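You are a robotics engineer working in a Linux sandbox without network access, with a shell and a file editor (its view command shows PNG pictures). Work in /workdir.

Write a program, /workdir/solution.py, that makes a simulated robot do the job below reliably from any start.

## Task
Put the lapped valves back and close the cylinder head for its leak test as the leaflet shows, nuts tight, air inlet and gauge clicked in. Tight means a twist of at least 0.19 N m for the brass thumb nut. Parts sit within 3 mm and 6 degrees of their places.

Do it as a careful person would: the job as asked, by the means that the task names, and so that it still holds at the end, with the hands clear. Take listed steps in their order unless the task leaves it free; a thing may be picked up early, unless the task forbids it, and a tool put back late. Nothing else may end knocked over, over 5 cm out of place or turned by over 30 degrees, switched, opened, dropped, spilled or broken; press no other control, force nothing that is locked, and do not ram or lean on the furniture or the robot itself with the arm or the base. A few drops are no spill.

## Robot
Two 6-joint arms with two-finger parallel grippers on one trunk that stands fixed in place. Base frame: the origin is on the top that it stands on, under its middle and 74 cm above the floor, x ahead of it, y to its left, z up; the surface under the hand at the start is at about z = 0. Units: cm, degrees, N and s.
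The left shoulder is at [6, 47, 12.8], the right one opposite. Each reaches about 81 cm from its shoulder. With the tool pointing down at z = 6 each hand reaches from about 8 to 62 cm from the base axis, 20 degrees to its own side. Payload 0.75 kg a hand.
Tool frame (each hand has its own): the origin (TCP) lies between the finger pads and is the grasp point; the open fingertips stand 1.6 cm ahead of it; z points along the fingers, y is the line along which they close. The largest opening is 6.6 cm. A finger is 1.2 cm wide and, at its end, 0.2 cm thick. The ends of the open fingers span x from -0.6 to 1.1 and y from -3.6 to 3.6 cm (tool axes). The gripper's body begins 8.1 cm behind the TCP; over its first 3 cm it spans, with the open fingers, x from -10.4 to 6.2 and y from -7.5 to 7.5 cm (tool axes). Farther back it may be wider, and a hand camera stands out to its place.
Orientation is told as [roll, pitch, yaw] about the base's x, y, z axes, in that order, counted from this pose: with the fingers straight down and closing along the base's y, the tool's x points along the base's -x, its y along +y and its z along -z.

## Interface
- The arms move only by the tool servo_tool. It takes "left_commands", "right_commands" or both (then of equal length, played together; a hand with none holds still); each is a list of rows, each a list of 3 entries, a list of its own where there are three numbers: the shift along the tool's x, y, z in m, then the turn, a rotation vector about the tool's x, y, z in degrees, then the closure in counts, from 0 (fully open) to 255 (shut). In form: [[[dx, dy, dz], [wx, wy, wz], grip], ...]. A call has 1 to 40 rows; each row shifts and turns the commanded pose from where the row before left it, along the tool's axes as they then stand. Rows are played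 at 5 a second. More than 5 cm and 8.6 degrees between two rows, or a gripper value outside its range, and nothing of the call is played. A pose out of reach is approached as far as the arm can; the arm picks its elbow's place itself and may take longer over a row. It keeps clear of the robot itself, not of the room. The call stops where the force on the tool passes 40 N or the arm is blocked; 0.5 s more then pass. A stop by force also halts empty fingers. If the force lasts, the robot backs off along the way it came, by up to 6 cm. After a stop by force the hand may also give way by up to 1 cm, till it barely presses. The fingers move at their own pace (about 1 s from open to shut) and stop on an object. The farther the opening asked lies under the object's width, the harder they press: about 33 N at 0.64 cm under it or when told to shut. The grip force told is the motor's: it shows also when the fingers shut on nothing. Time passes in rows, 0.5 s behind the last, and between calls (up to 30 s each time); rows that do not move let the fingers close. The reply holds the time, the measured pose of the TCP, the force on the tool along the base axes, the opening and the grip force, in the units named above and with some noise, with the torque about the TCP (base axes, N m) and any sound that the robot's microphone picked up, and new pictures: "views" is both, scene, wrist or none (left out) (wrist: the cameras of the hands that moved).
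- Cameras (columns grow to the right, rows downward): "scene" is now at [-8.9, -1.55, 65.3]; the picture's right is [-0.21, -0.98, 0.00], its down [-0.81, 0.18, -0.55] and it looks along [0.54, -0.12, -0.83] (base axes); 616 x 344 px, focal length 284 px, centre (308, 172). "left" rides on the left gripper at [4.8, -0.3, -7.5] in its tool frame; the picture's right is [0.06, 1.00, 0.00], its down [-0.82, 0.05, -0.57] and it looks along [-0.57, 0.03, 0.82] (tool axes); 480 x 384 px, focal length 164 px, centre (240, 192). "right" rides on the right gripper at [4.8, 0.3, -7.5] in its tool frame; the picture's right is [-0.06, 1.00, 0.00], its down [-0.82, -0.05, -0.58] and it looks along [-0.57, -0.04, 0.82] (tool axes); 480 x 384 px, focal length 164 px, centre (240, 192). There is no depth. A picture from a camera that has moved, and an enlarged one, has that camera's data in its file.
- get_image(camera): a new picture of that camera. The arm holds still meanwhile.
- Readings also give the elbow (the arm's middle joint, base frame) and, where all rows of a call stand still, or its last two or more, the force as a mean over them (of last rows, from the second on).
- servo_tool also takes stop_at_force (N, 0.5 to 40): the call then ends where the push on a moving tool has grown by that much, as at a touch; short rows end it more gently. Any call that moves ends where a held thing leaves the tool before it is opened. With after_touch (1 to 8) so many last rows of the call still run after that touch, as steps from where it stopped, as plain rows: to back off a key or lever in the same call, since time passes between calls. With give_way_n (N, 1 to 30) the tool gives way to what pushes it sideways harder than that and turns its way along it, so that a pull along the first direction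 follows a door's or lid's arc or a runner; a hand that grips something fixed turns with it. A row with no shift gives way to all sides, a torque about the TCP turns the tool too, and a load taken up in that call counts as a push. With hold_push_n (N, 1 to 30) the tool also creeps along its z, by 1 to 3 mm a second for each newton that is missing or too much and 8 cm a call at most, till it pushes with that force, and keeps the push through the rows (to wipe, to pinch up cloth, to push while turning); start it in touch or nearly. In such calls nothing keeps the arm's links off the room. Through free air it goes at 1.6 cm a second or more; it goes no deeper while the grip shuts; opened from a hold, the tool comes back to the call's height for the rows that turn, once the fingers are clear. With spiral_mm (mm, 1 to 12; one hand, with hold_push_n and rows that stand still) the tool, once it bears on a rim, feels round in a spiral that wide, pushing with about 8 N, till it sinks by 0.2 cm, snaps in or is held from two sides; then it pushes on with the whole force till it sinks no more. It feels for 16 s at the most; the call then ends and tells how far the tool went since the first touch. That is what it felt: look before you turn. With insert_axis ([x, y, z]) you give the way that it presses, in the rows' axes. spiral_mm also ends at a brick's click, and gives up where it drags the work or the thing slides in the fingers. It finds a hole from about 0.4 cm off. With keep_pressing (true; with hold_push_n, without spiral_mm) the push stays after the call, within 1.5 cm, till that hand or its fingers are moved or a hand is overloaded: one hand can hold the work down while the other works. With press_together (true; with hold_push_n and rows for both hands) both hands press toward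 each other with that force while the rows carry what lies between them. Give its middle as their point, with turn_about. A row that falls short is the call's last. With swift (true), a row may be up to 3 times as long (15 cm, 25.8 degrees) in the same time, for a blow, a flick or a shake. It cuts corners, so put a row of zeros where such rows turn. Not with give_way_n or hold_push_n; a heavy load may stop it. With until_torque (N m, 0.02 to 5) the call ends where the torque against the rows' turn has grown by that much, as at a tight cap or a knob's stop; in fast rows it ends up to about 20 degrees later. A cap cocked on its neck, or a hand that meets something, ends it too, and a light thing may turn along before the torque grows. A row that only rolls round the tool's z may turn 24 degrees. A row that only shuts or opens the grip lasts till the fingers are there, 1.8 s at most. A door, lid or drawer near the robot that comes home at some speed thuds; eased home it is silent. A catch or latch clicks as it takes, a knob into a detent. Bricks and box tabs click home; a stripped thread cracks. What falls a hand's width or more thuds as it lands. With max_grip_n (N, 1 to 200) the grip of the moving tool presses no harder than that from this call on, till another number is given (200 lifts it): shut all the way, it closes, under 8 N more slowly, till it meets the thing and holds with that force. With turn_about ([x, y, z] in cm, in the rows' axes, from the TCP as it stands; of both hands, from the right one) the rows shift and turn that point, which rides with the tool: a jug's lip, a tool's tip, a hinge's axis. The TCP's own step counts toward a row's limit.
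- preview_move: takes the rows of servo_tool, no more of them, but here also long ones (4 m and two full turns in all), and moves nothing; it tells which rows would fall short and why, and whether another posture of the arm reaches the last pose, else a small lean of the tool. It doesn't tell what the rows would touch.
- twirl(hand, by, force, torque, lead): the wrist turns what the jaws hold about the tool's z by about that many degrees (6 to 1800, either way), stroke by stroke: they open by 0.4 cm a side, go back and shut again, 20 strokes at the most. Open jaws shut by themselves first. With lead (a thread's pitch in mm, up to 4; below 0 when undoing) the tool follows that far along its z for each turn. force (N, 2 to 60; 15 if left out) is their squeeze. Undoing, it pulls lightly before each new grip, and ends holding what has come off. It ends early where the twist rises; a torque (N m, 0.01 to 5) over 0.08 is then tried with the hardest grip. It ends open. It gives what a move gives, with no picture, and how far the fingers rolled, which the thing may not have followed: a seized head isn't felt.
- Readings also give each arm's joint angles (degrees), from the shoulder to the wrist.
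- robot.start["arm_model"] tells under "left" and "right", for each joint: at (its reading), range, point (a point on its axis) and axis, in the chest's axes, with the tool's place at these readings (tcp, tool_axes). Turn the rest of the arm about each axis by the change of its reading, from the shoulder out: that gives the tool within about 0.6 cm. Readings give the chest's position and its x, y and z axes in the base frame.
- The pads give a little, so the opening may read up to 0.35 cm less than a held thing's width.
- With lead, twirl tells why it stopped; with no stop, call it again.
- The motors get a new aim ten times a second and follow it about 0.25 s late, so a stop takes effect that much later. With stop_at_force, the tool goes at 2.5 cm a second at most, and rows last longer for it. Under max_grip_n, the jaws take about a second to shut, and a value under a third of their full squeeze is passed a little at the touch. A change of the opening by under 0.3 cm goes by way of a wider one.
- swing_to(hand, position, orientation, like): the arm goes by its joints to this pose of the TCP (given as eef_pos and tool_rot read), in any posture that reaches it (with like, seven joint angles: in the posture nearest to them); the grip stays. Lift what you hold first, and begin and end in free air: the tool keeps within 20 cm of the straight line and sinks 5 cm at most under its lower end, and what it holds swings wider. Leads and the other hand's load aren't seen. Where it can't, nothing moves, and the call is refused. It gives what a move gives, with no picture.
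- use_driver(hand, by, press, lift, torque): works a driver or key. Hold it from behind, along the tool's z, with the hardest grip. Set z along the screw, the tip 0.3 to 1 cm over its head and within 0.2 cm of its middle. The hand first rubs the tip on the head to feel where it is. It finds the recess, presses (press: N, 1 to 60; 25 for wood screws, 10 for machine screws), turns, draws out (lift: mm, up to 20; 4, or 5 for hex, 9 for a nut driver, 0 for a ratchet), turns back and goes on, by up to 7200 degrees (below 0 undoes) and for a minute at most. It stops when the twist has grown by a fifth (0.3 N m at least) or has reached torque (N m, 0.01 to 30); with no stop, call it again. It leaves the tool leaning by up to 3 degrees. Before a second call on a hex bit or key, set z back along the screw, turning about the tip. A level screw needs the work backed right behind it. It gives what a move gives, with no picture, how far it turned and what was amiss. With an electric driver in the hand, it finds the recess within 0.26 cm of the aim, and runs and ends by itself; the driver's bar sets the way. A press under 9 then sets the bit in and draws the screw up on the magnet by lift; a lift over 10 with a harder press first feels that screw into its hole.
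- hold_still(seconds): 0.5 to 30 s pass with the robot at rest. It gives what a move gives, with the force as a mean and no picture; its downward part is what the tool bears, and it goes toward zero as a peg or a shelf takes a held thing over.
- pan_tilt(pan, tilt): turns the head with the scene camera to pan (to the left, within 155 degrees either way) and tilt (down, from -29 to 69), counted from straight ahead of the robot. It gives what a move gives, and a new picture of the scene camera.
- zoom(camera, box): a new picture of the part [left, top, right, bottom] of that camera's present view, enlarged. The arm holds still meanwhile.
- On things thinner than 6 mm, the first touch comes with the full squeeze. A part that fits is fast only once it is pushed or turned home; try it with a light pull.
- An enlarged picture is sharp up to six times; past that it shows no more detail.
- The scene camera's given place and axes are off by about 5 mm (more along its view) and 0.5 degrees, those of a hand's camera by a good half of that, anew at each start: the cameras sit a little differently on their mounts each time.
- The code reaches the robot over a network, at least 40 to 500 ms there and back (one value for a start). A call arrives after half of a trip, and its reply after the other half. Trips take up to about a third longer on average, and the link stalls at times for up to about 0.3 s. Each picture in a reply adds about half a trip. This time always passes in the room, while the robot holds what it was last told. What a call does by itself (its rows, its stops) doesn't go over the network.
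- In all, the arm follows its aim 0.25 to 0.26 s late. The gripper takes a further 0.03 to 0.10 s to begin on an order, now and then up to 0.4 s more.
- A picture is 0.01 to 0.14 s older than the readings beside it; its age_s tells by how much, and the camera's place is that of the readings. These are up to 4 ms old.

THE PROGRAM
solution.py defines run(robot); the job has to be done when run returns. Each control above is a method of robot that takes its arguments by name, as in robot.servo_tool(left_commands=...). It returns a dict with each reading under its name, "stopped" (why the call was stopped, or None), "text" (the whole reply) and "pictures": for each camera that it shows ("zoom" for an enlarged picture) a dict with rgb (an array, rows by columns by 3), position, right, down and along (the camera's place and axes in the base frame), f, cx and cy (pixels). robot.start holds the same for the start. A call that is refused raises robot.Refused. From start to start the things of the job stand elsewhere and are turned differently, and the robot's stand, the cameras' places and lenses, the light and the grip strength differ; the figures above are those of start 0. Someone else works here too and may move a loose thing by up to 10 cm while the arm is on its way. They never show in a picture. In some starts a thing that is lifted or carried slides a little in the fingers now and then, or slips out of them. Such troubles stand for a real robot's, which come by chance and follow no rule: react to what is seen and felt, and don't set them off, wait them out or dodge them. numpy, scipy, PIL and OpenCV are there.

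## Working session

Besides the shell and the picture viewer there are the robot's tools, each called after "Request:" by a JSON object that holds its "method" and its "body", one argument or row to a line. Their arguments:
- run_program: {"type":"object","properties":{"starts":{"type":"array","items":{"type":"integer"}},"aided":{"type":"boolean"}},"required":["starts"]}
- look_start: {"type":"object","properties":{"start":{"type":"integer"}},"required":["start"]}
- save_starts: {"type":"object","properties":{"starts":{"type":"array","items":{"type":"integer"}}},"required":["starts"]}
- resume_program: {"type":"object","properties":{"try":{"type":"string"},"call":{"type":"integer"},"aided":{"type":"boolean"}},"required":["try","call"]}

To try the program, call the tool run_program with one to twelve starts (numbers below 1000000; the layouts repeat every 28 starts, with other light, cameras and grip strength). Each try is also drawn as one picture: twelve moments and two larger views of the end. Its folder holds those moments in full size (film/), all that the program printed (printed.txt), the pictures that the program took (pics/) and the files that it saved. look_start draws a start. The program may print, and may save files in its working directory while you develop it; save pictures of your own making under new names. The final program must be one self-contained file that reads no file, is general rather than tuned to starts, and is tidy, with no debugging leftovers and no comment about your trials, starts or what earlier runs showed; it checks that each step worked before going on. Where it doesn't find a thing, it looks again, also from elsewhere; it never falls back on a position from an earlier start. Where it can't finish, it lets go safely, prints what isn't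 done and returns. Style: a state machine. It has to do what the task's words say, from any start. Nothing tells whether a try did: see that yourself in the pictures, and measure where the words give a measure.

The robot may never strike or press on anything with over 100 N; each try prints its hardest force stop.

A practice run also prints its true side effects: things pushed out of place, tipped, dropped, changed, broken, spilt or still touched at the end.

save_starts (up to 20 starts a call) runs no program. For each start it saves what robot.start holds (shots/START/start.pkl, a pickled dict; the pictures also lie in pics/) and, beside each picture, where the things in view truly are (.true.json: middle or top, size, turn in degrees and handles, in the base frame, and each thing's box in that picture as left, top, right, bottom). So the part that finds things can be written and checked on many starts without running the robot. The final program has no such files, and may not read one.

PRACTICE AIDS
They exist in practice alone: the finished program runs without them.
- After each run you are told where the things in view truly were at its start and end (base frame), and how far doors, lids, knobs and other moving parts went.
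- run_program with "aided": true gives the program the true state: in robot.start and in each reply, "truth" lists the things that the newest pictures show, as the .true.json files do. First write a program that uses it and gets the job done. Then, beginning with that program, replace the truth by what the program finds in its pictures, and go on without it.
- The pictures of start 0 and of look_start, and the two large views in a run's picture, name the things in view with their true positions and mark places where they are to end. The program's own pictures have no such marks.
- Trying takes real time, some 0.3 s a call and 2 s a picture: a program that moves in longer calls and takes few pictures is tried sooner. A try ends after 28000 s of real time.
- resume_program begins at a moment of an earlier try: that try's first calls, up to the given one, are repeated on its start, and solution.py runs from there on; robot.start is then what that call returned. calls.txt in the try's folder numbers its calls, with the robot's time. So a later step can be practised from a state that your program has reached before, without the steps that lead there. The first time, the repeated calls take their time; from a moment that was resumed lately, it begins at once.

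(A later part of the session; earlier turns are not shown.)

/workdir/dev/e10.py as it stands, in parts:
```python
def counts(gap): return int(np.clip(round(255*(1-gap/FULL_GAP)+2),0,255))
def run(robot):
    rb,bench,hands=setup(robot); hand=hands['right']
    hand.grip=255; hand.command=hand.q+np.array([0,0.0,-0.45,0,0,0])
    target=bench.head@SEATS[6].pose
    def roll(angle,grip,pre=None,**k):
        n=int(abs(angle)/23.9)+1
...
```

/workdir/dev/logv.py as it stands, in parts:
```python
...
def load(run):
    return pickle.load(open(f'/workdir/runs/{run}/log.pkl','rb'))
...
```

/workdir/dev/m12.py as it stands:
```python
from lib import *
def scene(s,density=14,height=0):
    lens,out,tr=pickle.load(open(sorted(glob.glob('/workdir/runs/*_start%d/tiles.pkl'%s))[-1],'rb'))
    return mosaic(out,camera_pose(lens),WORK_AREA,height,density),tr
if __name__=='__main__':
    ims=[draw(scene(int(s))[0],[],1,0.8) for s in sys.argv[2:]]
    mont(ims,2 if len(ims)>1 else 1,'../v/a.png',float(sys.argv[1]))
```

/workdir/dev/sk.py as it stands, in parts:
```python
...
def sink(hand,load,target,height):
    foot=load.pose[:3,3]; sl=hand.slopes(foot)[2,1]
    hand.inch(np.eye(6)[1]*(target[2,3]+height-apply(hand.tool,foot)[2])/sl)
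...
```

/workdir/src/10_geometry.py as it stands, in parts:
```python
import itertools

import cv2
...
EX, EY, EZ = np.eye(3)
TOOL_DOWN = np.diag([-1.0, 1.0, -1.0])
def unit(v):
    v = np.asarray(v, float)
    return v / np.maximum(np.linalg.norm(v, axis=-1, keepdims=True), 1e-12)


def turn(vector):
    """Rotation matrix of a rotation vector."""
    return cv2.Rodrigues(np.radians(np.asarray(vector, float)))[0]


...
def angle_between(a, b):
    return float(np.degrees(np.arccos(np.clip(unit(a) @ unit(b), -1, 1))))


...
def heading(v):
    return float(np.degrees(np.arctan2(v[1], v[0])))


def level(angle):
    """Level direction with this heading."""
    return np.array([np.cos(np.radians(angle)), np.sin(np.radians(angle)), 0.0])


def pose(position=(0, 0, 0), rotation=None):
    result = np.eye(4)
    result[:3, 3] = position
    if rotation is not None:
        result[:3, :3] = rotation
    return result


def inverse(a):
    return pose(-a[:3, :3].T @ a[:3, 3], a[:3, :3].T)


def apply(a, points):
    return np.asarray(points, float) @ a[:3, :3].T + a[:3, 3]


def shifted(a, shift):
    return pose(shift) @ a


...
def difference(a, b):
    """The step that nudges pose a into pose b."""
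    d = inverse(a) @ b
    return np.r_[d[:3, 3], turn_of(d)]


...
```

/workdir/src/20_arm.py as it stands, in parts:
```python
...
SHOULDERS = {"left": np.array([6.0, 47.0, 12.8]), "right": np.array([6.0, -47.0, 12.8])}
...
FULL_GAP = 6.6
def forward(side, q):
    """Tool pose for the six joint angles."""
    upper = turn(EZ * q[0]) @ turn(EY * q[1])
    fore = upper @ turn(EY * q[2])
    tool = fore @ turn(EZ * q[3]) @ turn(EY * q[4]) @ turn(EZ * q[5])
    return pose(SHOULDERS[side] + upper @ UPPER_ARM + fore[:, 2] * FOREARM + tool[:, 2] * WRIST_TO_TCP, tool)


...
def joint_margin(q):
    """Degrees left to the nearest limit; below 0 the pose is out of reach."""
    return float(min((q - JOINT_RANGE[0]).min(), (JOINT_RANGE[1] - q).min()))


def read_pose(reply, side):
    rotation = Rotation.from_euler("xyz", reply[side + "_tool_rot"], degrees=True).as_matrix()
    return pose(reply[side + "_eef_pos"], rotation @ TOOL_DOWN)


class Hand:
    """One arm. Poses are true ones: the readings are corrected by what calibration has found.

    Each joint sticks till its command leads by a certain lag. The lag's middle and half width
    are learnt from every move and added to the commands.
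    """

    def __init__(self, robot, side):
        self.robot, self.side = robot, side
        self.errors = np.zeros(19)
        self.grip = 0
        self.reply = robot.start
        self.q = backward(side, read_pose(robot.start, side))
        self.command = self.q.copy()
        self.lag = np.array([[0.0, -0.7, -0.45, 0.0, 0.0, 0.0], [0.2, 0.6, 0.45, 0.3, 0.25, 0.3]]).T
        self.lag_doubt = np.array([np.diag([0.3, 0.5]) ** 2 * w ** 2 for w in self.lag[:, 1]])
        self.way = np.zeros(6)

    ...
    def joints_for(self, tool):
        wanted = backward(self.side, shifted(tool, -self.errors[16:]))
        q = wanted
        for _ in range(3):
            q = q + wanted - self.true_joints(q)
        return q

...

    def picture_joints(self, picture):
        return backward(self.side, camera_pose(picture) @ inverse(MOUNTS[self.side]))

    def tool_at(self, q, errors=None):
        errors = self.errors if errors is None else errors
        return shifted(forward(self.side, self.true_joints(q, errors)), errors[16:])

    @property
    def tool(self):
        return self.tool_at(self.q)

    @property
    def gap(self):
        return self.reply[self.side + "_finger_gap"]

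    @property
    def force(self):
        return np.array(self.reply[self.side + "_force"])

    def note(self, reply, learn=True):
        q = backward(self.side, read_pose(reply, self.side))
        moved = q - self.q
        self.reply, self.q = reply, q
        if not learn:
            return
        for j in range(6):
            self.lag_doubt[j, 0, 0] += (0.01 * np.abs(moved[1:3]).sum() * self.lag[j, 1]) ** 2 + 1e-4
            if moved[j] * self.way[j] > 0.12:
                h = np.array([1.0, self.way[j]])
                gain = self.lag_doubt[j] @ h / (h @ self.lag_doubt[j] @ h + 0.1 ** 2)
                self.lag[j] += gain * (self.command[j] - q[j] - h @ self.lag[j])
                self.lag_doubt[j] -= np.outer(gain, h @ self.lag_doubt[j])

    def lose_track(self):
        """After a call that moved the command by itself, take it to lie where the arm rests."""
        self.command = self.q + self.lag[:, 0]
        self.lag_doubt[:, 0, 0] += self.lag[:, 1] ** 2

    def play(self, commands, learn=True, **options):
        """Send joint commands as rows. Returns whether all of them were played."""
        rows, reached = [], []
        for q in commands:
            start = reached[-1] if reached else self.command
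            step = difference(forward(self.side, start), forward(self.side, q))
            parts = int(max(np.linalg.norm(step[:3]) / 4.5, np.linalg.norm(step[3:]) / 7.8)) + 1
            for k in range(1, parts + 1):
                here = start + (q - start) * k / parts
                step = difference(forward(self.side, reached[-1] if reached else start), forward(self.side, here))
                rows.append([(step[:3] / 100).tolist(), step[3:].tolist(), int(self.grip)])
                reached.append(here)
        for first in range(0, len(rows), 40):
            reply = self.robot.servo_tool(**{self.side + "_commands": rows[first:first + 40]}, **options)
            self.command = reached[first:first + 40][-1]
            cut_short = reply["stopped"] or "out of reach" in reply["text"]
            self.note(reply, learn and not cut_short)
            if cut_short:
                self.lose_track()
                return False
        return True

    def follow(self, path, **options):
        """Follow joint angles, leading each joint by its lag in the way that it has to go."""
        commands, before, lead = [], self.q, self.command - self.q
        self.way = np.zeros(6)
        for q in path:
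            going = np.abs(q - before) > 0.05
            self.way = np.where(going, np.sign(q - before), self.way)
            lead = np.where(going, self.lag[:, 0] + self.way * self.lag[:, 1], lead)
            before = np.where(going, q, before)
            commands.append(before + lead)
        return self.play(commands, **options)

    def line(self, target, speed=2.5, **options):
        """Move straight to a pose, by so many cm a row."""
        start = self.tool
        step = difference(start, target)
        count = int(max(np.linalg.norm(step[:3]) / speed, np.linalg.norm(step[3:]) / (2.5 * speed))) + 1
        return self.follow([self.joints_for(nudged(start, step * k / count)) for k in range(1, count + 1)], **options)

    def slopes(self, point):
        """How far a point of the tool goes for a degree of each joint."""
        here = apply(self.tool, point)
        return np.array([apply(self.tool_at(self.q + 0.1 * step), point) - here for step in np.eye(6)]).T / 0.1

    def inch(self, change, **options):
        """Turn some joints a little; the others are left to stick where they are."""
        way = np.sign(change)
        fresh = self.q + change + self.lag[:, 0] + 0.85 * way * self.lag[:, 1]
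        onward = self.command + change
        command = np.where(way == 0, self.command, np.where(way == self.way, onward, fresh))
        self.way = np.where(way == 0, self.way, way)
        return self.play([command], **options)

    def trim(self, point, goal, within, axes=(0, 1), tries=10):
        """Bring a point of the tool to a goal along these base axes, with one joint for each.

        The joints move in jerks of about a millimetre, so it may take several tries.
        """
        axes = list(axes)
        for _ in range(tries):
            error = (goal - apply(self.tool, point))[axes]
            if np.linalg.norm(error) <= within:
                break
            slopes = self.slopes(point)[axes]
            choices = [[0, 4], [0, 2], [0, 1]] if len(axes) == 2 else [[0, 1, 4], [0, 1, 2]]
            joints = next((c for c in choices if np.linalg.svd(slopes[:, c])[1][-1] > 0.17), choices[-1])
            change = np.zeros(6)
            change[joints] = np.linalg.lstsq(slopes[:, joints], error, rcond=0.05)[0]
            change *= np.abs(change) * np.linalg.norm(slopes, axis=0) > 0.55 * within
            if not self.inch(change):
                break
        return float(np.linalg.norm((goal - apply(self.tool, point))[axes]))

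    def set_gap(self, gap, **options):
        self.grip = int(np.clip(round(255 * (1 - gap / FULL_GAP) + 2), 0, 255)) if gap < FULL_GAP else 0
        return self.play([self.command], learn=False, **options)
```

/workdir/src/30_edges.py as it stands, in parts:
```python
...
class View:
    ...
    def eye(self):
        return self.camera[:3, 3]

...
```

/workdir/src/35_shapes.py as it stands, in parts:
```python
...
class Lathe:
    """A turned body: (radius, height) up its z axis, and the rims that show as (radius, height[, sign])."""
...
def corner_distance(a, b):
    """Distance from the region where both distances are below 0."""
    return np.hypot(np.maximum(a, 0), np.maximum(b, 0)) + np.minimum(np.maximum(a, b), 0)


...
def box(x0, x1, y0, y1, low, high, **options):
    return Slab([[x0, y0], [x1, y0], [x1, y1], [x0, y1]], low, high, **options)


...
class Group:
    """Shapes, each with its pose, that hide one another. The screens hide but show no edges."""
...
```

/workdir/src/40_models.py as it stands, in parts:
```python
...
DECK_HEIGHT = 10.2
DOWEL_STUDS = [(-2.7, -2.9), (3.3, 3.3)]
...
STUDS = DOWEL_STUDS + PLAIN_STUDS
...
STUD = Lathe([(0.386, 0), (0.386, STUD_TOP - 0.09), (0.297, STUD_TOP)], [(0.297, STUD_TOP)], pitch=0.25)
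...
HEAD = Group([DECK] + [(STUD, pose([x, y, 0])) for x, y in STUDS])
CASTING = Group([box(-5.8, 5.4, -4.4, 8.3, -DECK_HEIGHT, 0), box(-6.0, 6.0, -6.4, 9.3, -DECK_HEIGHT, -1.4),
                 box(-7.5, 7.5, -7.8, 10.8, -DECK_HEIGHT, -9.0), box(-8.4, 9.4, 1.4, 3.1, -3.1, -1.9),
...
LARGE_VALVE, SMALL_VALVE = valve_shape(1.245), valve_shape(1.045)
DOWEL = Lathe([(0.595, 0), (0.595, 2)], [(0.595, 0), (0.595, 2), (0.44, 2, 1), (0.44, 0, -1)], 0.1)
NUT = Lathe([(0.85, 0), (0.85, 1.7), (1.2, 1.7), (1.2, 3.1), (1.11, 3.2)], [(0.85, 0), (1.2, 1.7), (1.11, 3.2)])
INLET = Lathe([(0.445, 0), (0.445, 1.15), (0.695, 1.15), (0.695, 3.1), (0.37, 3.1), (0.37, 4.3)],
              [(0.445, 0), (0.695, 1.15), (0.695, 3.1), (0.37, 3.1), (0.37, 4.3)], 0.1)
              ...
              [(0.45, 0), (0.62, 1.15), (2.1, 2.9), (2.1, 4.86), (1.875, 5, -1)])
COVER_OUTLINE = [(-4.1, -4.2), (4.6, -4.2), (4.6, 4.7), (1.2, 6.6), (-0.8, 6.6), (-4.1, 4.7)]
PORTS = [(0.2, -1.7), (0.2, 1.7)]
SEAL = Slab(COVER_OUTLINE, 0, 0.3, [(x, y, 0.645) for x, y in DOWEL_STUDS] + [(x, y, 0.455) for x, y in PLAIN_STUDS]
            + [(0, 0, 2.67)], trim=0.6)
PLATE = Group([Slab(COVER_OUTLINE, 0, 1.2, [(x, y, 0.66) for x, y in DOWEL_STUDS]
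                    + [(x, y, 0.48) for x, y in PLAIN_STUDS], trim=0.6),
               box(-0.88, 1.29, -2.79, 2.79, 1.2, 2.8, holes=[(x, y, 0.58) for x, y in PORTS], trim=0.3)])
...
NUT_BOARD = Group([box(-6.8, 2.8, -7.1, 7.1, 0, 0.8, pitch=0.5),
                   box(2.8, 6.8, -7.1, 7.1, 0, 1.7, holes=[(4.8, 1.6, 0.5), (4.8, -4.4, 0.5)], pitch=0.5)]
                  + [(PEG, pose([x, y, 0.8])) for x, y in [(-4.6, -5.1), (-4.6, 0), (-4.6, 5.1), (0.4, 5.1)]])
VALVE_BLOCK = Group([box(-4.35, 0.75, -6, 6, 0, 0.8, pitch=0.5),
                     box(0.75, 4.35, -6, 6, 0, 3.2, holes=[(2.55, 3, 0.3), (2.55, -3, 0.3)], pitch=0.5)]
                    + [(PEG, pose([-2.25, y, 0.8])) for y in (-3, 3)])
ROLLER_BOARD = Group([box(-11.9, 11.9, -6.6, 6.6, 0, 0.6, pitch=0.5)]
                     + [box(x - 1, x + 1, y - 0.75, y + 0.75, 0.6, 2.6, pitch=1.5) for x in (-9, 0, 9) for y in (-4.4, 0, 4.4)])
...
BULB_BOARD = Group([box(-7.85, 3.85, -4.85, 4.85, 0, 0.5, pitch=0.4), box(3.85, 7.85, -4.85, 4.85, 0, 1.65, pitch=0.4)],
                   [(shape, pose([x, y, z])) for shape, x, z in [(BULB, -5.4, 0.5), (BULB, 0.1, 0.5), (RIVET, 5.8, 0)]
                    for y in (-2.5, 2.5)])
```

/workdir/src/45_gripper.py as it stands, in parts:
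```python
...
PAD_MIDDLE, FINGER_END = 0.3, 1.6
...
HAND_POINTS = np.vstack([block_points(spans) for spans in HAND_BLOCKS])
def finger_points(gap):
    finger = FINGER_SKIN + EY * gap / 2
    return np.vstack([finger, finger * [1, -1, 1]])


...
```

```bash
cd /workdir; cp -r src dev/src_ctx3; python3 - <<'E'
import re
def sub(f,a,b,n=1):
    s=open(f).read(); assert a in s,(f,a); open(f,'w').write(s.replace(a,b,n))
sub('src/10_geometry.py','import itertools\n','import enum\nimport itertools\n')
f='src/20_arm.py'
sub(f,'''class Hand:
''','''class Interrupted(Exception):
    """A move was stopped or fell short."""


class Hand:
''')
s=open(f).read()
a=s.index('    def lose_track'); b=s.index('    def follow')
s=s[:a]+'''    def lose_track(self):
        """After a call that moved the command by itself, take it to lie where the arm rests."""
        middle, width = self.lag.T
        reset = "now the measured one" in self.reply["text"]
        self.command = self.q + (np.clip(0, middle - width, middle + width) if reset else middle)
        self.lag_doubt[:, 0, 0] += (width * (0.4 if reset else 1)) ** 2
        self.way = np.zeros(6)

    def send(self, rows, command, learn, **options):
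        """Play rows that take the command to these joint angles."""
        reply = self.robot.servo_tool(**{self.side + "_commands": rows}, **options)
        short = "out of reach" in reply["text"]
        self.command = command
        self.heard += reply["text"].partition("heard:")[2].partition("\\n")[0]
        self.note(reply, learn and not (short or reply["stopped"]))
        if short or reply["stopped"]:
            missed = np.linalg.norm(difference(forward(self.side, self.q), forward(self.side, command - self.lag[:, 0]))[:3])
            self.lose_track()
            if reply["stopped"] or missed > 1.0:
                raise Interrupted(reply["stopped"] or "out of reach")

    def play(self, commands, learn=True):
        """Send joint commands as rows."""
        rows, reached = [], [self.command]
        for q in commands:
            start = reached[-1]
            step = difference(forward(self.side, start), forward(self.side, q))
            parts = int(max(np.linalg.norm(step[:3]) / 4.5, np.linalg.norm(step[3:]) / 7.8)) + 1
            for here in np.linspace(start, q, parts + 1)[1:]:
                step = difference(forward(self.side, reached[-1]), forward(self.side, here))
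                rows.append([(step[:3] / 100).tolist(), step[3:].tolist(), self.grip])
                reached.append(here)
        for first in range(0, len(rows), 40):
            self.send(rows[first:first + 40], reached[min(first + 40, len(rows))], learn)

    def roll(self, angle, gap, **options):
        """Set the fingers, then turn the last joint alone."""
        self.grip, count = counts(gap), int(abs(angle) / 23.9) + 1
        rows = [[[0, 0, 0], [0, 0, float(part)], self.grip] for part in [0] + [angle / count] * count]
        self.way[5] = np.sign(angle)
        self.send(rows, self.command + np.eye(6)[5] * angle, False, **options)

'''+s[b:]
a=s.index('    def set_gap')
s=s[:a]+'''    def sink(self, point, depth):
        """Lower a point of the tool by the shoulder alone, which leaves the other joints as trimmed."""
        self.inch(np.eye(6)[1] * -depth / self.slopes(point)[2, 1], learn=False)

    def set_gap(self, gap):
        self.grip = counts(gap)
        self.play([self.command], learn=False)
'''
s=s.replace('''def read_pose(''','''def counts(gap):
    """The grip value for an opening."""
    return int(np.clip(round(255 * (1 - gap / FULL_GAP) + 2), 0, 255)) if gap < FULL_GAP else 0


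def read_pose(''')
s=s.replace("        self.grip = 0\n","        self.grip, self.heard, self.white = 0, \"\", None\n")
s=s.replace("        return self.play(commands, **options)","        self.play(commands, **options)")
s=s.replace("        return self.follow([self.joints_for","        self.follow([self.joints_for")
s=s.replace("        return self.play([command], **options)","        self.play([command], **options)")
s=s.replace("            if not self.inch(change):\n                break\n","            self.inch(change)\n")
s=s.replace('''    def note(self''','''    @property
    def twist(self):
        """Torque with which the hand turns clockwise, seen from above."""
        return self.reply[self.side + "_torque"][2]

    def note(self''')
open(f,'w').write(s)
f='src/40_models.py'
s=open(f).read()
a=s.index('INLET = '); b=s.index('COVER_OUTLINE')
s=s[:a]+'''INLET = Lathe([(0.445, 0), (0.445, 1.2), (0.695, 1.2), (0.695, 3.1), (0.37, 3.1), (0.37, 4.3)],
              [(0.445, 0), (0.695, 1.2), (0.695, 3.1), (0.37, 3.1), (0.37, 4.3)], 0.1)
GAUGE = Lathe([(0.445, 0), (0.445, 1.2), (0.675, 1.2), (0.675, 3.18), (2.085, 3.18), (2.085, 4.85), (1.877, 5)],
              [(0.445, 0), (0.675, 1.2), (2.085, 3.18), (2.085, 4.85), (1.877, 5, -1)])
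'''+s[b:]
s=s.replace('''CASTING = Group(''','''UNDER_DECK = Group([box(-5.8, 5.4, -4.4, 8.3, -1.1, 0, holes=[(0, 0, 2.738)] + [(x, y, 0.6) for x, y in DOWEL_STUDS]),
                    box(-5.8, 5.4, -4.4, 8.3, -DECK_HEIGHT, -1.05)])
CASTING = Group(''')
s+='''
# The robot's own feet, as far out as its controller keeps the hands from them
ARM_BASE = Lathe([(11.3, 0), (11.3, 7.5), (5.7, 7.5), (5.7, 12.4)], [(11.3, 0)])
MAST = Lathe([(5.5, 0), (5.5, 1.5), (3.8, 1.5), (3.8, 60)], [(5.5, 0)])
'''
open(f,'w').write(s)
E
cat > src/50_kinds.py <<'E'
# --------------------------------------------------------------------------------------------
# Kinds of things and the ways to hold them
# --------------------------------------------------------------------------------------------

MOST_TILT = 57


class Hold:
    """A grip: the tool's pose in the thing's frame, the width between the pads, and a cost."""

    def __init__(self, centre, across, lean, depth, pad, width, cost):
        """The pads meet centre at x = pad, depth cm from their ends; the tool leans from the thing's axis."""
        rotation = turn(EZ * (across - 90)) @ TOOL_DOWN @ turn(EY * lean)
        self.tool = pose(centre - rotation @ [pad, 0, FINGER_END - depth], rotation)
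        self.centre, self.width, self.cost, self.lean = centre, width, cost, lean
        self.style = (tuple(centre), lean, depth)


class Kind:
    """A sort of thing.

    tilts: the ways it can lie on the bench, each with how readily such a sighting is believed.
    grips: (centre, heading of the line between the pads or None for any, width, cost).
    depths: how far the fingers may reach past a grip's centre, the best first.
    """

    def __init__(self, name, shape, tint=None, tilts=None, count=1, grips=(), depths=()):
        self.name, self.shape, self.tint, self.tilts, self.count = name, shape, tint, tilts or {0: 1}, count
        self.grips, self.depths = grips, depths
        self.round = isinstance(shape, Lathe)
        self.corners = np.vstack(shape.hulls())
        self.middle = (self.corners.min(0) + self.corners.max(0)) / 2
        self.radius = float(np.linalg.norm(self.corners - self.middle, axis=1).max())
        cloud = np.random.default_rng(0).uniform(self.corners.min(0), self.corners.max(0), (3000, 3))
        depth = shape.distance(cloud)
        self.inside = cloud[depth < -0.08][:24]
        self.skin = np.vstack([self.corners, cloud[np.abs(depth + 0.04) < 0.08][:int(25 * self.radius)]])

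    def lying(self, tilt):
        """Its pose on the bench at this tilt, with its middle over the origin."""
        rotation = turn(EY * tilt)
        lowest = (self.corners @ rotation.T)[:, 2].min()
        return pose(-(rotation @ self.middle) * [1, 1, 0] - EZ * lowest, rotation)

    def holds(self, placed, leans, pad, grips):
        """The holds that come from above on a thing that lies like this."""
        up = placed[2, :3]
        level_line = heading(np.cross(EZ, up)) if abs(up[2]) < 0.97 else 0.0
        for centre, across, width, cost in self.grips[:grips]:
            lines = level_line + np.arange(0, 360, 15) if across is None else (across, across + 180)
            for line, lean in itertools.product((a for a in lines if abs(level(a) @ up) < 0.55), leans):
                tilt = angle_between(turn(EZ * (line - 90)) @ TOOL_DOWN @ turn(EY * lean)[:, 2], -up)
                for rank, depth in enumerate(self.depths if tilt < MOST_TILT else ()):
                    extra = 0.4 * rank + (tilt / 50) ** 2 + 3 * (level(line) @ up) ** 2
                    yield Hold(np.array(centre, float), line, lean, depth, pad, width, cost + extra)


def axis_grips(*grips):
    return [((0, 0, height), None, width, cost) for height, width, cost in grips]


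STEEL, PLAIN, WOOD = (0, 180, -1, 0.3), (0, 180, -1, 0.2), (36, 10, 0.33, 0.6)
BRASS, YELLOW, RED, BLUE = (38, 11, 0.54, 2), (43, 10, 0.66, 2), (9, 13, 0.5, 2), (217, 18, 0.38, 2)

LARGE = Kind("large valve", LARGE_VALVE, STEEL, {81.5: 1}, 1, axis_grips((6.7, 2.49, 0)), (0.8, 0.55))
SMALL = Kind("small valve", SMALL_VALVE, STEEL, {83: 1}, 1, axis_grips((6.7, 2.09, 0)), (0.7, 0.5))
DOWELS = Kind("dowel", DOWEL, STEEL, {0: 1, 90: 0.8}, 2, axis_grips((1.55, 1.2, 0), (1.0, 1.2, 1)), (0.45, 0.3, 0.15))
SEALS = Kind("seal", SEAL, RED, {0: 1}, 1, [((0.2, 4.63, 0.15), 90, 3.93, 0), ((3.63, 0.4, 0.15), 0, 1.95, 0.5),
                                            ((-3.38, 0.4, 0.15), 0, 1.5, 0.8), ((0, -3.43, 0.15), 90, 1.55, 1.5)],
             (0.45, 0.1))
PLATES = Kind("plate", PLATE, BLUE, {0: 1}, 1, [((0.2, 0.6, 2.2), 0, 2.3, 0), ((0.2, 0, 2.2), 90, 5.6, 1.5)], (0.65, 0.3))
NUTS = Kind("thumb nut", NUT, BRASS, {0: 1, 90: 0.95, 180: 0.95}, 4, axis_grips((2.6, 2.4, 0), (0.9, 1.7, 1.5)),
            (0.55, 0.3))
INLETS = Kind("air inlet", INLET, YELLOW, {0: 1, 90: 0.95}, 1, axis_grips((2.4, 1.39, 0)), (0.7, 0.45, 0.25))
GAUGES = Kind("gauge", GAUGE, PLAIN, {0: 1, 62: 0.95, 90: 0.95, 180: 0.9}, 1,
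              axis_grips((4.05, 4.2, 0), (2.2, 1.35, 1.5)), (0.8, 0.4))
VALVES = (LARGE, SMALL)
PARTS = [LARGE, SMALL, DOWELS, SEALS, PLATES, NUTS, INLETS, GAUGES]
BOARDS = [Kind("nut board", NUT_BOARD, WOOD), Kind("valve block", VALVE_BLOCK, WOOD),
          Kind("roller board", ROLLER_BOARD, WOOD), Kind("bulb board", BULB_BOARD, WOOD)]
DECKS, CASTINGS, STUDS_KIND = Kind("deck", HEAD), Kind("cylinder head", CASTING), Kind("stud", STUD)
ARM_BASES, MASTS = Kind("arm base", ARM_BASE), Kind("mast", MAST)


class Thing:
    """A thing of some kind somewhere. Its merit tells how sure that is; near, if a hand has seen it."""

    def __init__(self, kind, placed, merit=1.0, near=False):
        self.kind, self.merit, self.near = kind, merit, near
        self.move_to(placed)

    def move_to(self, placed):
        self.pose, self.into, self.middle = placed, inverse(placed), apply(placed, self.kind.middle)

    @property
    def tilt(self):
        return angle_between(self.pose[:3, 2], EZ)

    @property
    def corners(self):
        return apply(self.pose, self.kind.corners)

    def distance(self, points):
        return self.kind.shape.distance(apply(self.into, points))

    def hulls(self):
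        return [apply(self.pose, hull) for hull in self.kind.shape.hulls()]
E
cat > src/55_bench.py <<'E'
# --------------------------------------------------------------------------------------------
# The bench: what stands where, and ways for the arms between it
# --------------------------------------------------------------------------------------------

WORK_AREA = (-4.0, 61.0, -68.0, 38.0)
LEAFLET_FOOT, LEAFLET_SLOPE, LEAFLET_TOP = 54.6, 0.3, 27.5
UNSEEN_HEIGHT = 6.5
ROBOT_FEET = [Thing(ARM_BASES, pose(at * [1, 1, 0])) for at in SHOULDERS.values()] + [Thing(MASTS, pose())]
PARKED = {"right": np.array([-40, -22, 88, 0, 110, 0.0]), "left": np.array([25, -22, 88, 0, 110, 0.0])}


class Bench:
    """All that is known of the bench. Fitted things have their poses in the head's frame.

    doubt tells for each of a grid of spots how likely an unknown part is to lie there.
    """

    def __init__(self):
        self.head = None
        self.boards, self.loose, self.fitted, self.mistakes = [], [], [], []
        self.leaflets = np.array(WORK_AREA[2:]), np.full(2, LEAFLET_FOOT)
        x, y = np.meshgrid(np.arange(-2, 56, 2.0), np.arange(-66, 36, 2.0))
        self.spots = np.stack([x, y, np.ones_like(x)], -1)
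        self.doubt = np.ones_like(x)

    def fixed(self):
        """The head with all that is on it."""
        return ([Thing(CASTINGS, self.head)] + [Thing(STUDS_KIND, self.head @ pose([x, y, 0])) for x, y in STUDS]
                + [Thing(thing.kind, self.head @ thing.pose) for thing in self.fitted])

    def obstacles(self, without=None):
        parts = [thing for kind in PARTS for thing in self.candidates(kind) if thing is not without]
        return Obstacles(self.fixed() + self.boards + parts, self.leaflets)

    def assembly(self):
        return Group([HEAD] + [(thing.kind.shape, thing.pose) for thing in self.fitted if thing.kind not in VALVES],
                     [UNDER_DECK])

    def missing(self, kind):
        return kind.count - sum(thing.kind is kind for thing in self.fitted)

    def candidates(self, kind):
        """The likeliest loose things of a kind, no more than there can be."""
        things = sorted((thing for thing in self.loose if thing.kind is kind), key=lambda thing: -thing.merit)
        return things[:self.missing(kind)]

    def name_valves(self):
        """From afar the valves look alike: the likelier one keeps its name, the other gets the one left."""
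        names = [kind for kind in VALVES if self.missing(kind)]
        for thing in sorted((t for t in self.loose if t.kind in VALVES), key=lambda t: -t.merit)[:len(names)]:
            thing.kind = thing.kind if thing.kind in names else names[0]
            names.remove(thing.kind)

    def support(self, point):
        """Height of the board under a point, or that of the bench top."""
        column = np.c_[np.tile(point[:2], (70, 1)), np.arange(70) * 0.05]
        return max([0.0] + [column[board.distance(column) < 0.02, 2].max(initial=0) for board in self.boards])

    def suspect(self, point, radius, weight):
        self.doubt += weight * (np.linalg.norm(self.spots[..., :2] - point[:2], axis=-1) < radius)

    def most_doubtful(self):
        """The middle of the stretch of bench where a look promises most."""
        spots, obstacles = self.spots.reshape(-1, 3), Obstacles([], self.leaflets)
        free = (np.min([thing.distance(spots) for thing in [self.fixed()[0]] + ROBOT_FEET], 0) > 0) \
            & (obstacles.leaflet_distance(spots) > 0)
        near = np.exp(-(np.linalg.norm(spots - self.head[:3, 3], axis=1) / 44) ** 4)
        doubt = cv2.GaussianBlur(self.doubt * (free * near).reshape(self.doubt.shape), (0, 0), 2.5,
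                                 borderType=cv2.BORDER_CONSTANT)
        return spots[np.argmax(doubt.ravel() * free)] * [1, 1, 0]


class Obstacles:
    def __init__(self, things, leaflets):
        self.things, self.leaflets = things, leaflets

    def leaflet_distance(self, points):
        x, y, z = points.T
        return corner_distance((np.interp(y, *self.leaflets) + LEAFLET_SLOPE * z - x) * 0.95, z - LEAFLET_TOP)

    def clearance(self, points, pads, floor=0.0):
        """Least distance from padded points to the bench top, the leaflets and the things; 2.5 at most."""
        least = min(2.5, (np.minimum(points[:, 2] - floor, self.leaflet_distance(points)) - pads).min())
        return nearest(points, pads, self.things, least)

    def arm_clearance(self, hand, q, gap, load=None, floor=0.0):
        """Clearance of an arm at these joint angles; load is a thing with its pose in the tool frame."""
        carried = np.zeros((0, 3)) if load is None else apply(load.pose, load.kind.skin)
        gripper, links = np.vstack([finger_points(gap), carried, HAND_POINTS]), hand.links(q)
        pads = np.r_[np.zeros(len(gripper) - len(HAND_POINTS)), np.full(len(HAND_POINTS), 0.4)]
        free = self.clearance(np.vstack([apply(hand.tool_at(q), gripper), links]), np.r_[pads, np.full(len(links), 3.5)], floor)
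        return nearest(apply(forward(hand.side, q), gripper), pads + hand.wariness, ROBOT_FEET, free)


def nearest(points, pads, things, least):
    """Distance from padded points to the nearest of the things, if under least."""
    low, high = points.min(0) - 4, points.max(0) + 4
    for thing in things:
        reach = thing.kind.radius + least
        if np.linalg.norm(np.clip(thing.middle, low, high) - thing.middle) < reach:
            near = np.linalg.norm(points - thing.middle, axis=1) - pads < reach
            least = min(least, (thing.distance(points[near]) - pads[near]).min()) if near.any() else least
    return float(least)


def raised(hand, q, slant):
    """Joint angles on a way up, at first with a slant: straight while that is in reach, then by the shoulder."""
    way = [q]
    for k in range(12):
        tool = hand.tool_at(way[-1])
        onward = hand.joints_for(shifted(tool, 2 * unit(EZ + slant * (k < 4))))
        if joint_margin(onward) < min(4, joint_margin(q)) or np.abs(onward - way[-1]).max() > 12:
            out = np.linalg.norm((tool[:3, 3] - SHOULDERS[hand.side])[:2])
            onward = way[-1] - np.eye(6)[1] * np.degrees(2.0 / max(out, 20))
        way.append(onward)
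    return way


def between(a, b, pace=4.0):
    """Joint angles from a to b, the tool going by about pace cm from one to the next."""
    sweep_length = np.abs(b - a) @ [0.8, 0.8, 0.6, 0.35, 0.35, 0.0]
    count = int(max(sweep_length * 0.7 / pace, np.abs(b - a)[3:].sum() / 7.5)) + 1
    return list(np.linspace(a, b, count + 1)[1:])


def route(hand, goal, obstacles, load=None):
    """A way in joint angles that rises, crosses over everything and comes down."""
    gap = hand.gap if load is not None else FULL_GAP

    def free(q, floor):
        return obstacles.arm_clearance(hand, q, gap, load, floor)

    def climb(q):
        back = -hand.tool_at(q)[:3, 2] * [1, 1, 0]
        ways = []
        for slant in [0 * EZ, back, 3 * back] + [0.7 * level(angle) for angle in range(0, 360, 60)]:
            way = raised(hand, q, slant)
            ways.append((min(free(p, -9) + 0.1 * k for k, p in enumerate(way[1:9])) - 0.3 * np.linalg.norm(slant), way))
            if ways[-1][0] > 0.8:
                break
        way = max(ways, key=lambda entry: entry[0])[1]
        return way, next((k for k, p in enumerate(way) if free(p, UNSEEN_HEIGHT) > 1.2), len(way) - 1)

    (up, first), (down, last) = climb(hand.q), climb(goal)
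    for more in (0, 1, 2, 4, 6, 9, 12):
        a, b = min(first + more, len(up) - 1), min(last + more, len(down) - 1)
        if all(free(q, UNSEEN_HEIGHT - 1) > 1.0 for q in between(up[a], down[b], 2.5)):
            return up[1:a + 1] + between(up[a], down[b]) + down[:b][::-1]
    a, b = min(first + 3, len(up) - 1), min(last + 3, len(down) - 1)
    stops = [up[a]] + [np.r_[q[0], -25, 85, 0, 100, q[5]] for q in (hand.q, goal)] + [down[b]]
    return up[1:a + 1] + [q for start, end in zip(stops, stops[1:]) for q in between(start, end)] + down[:b][::-1]
E
sed -i 's/self.grip, self.heard, self.white = 0, "", None/self.grip, self.heard, self.white, self.wariness = 0, "", None, 0.0/' src/20_arm.py; cat dev/m18.py | head -60
```

```text
from m12 import *
from m15 import KINDS,alltruth
from multiprocessing import Pool
heads=pickle.load(open('heads.pkl','rb'))
def work(s):
    cv2.setNumThreads(1)
    v,_=scene(s); H=heads[s]; tr=[]
    for x in alltruth(s):
        if KINDS.get(x['name']) in PARTS and not any(y['name']==x['name'] and np.linalg.norm(np.subtract(x['centre'],y['centre']))<0.5 for y in tr): tr.append(x)
    white=np.median(v.lookup(v.rgb,v.project(apply(H,BARE_DECK))),0)
    b=Bench(); b.head=H
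    for t in b.fixed():
        for hull in t.kind.shape.hulls(): v.hide(apply(t.pose,hull),1)
    for hull in ARM_BASE.hulls()[2:]: v.hide(hull+[6,-47,0],1)
    for hull in MAST.hulls(): v.hide(hull,1)
    t0=time.time(); f=detect(v,white,PARTS,0.2); dt=time.time()-t0
    off=np.r_[H[:2,3]-[28.3,round((H[1,3]+15.2)/5)*5-15.2],0]
    out='%d %.0fs'%(s,dt); good=[]
    for x in tr:
        d=[np.linalg.norm((t.middle-off-x['centre'])[:2]) for t in f]; k=int(np.argmin(d))
        if d[k]<1.6:
            t=f.pop(k); tilt=angle_between(t.pose[:3,2],EZ); good.append((t.kind.name,t.merit,t.info))
            if t.kind is not KINDS[x['name']] or abs(tilt-x['tilt'])>15 or t.merit<0.45: out+='\n   ODD %s %s tilt %d as %s tilt %d %.2f %s'%(x['name'],x['centre'],x['tilt'],t.kind.name,tilt,t.merit,np.array(t.info))
        else: out+='\n   MISS %s %s %d shown %.1f'%(x['name'],x['centre'],x['tilt'],v.shows(v.project(np.array(x['centre'])+off+np.random.uniform(-.7,.7,(20,3)))).mean())
    for t in f:
        if t.merit>0.33: out+='\n   FALSE %s %s tilt %d %.2f %s'%(t.kind.name,t.middle-off,angle_between(t.pose[:3,2],EZ),t.merit,np.array(t.info))
    return out,good
if __name__=='__main__':
    G=[]
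    for o,g in Pool(2).imap(work,[int(a) for a in sys.argv[1:]] or range(28,56)): print(o); G+=g
    for k in PARTS: print(k.name,np.percentile([g[1] for g in G if g[0]==k.name],[0,10,50,90]),np.percentile([g[2][0] for g in G if g[0]==k.name],[0,10,50,90]))
```

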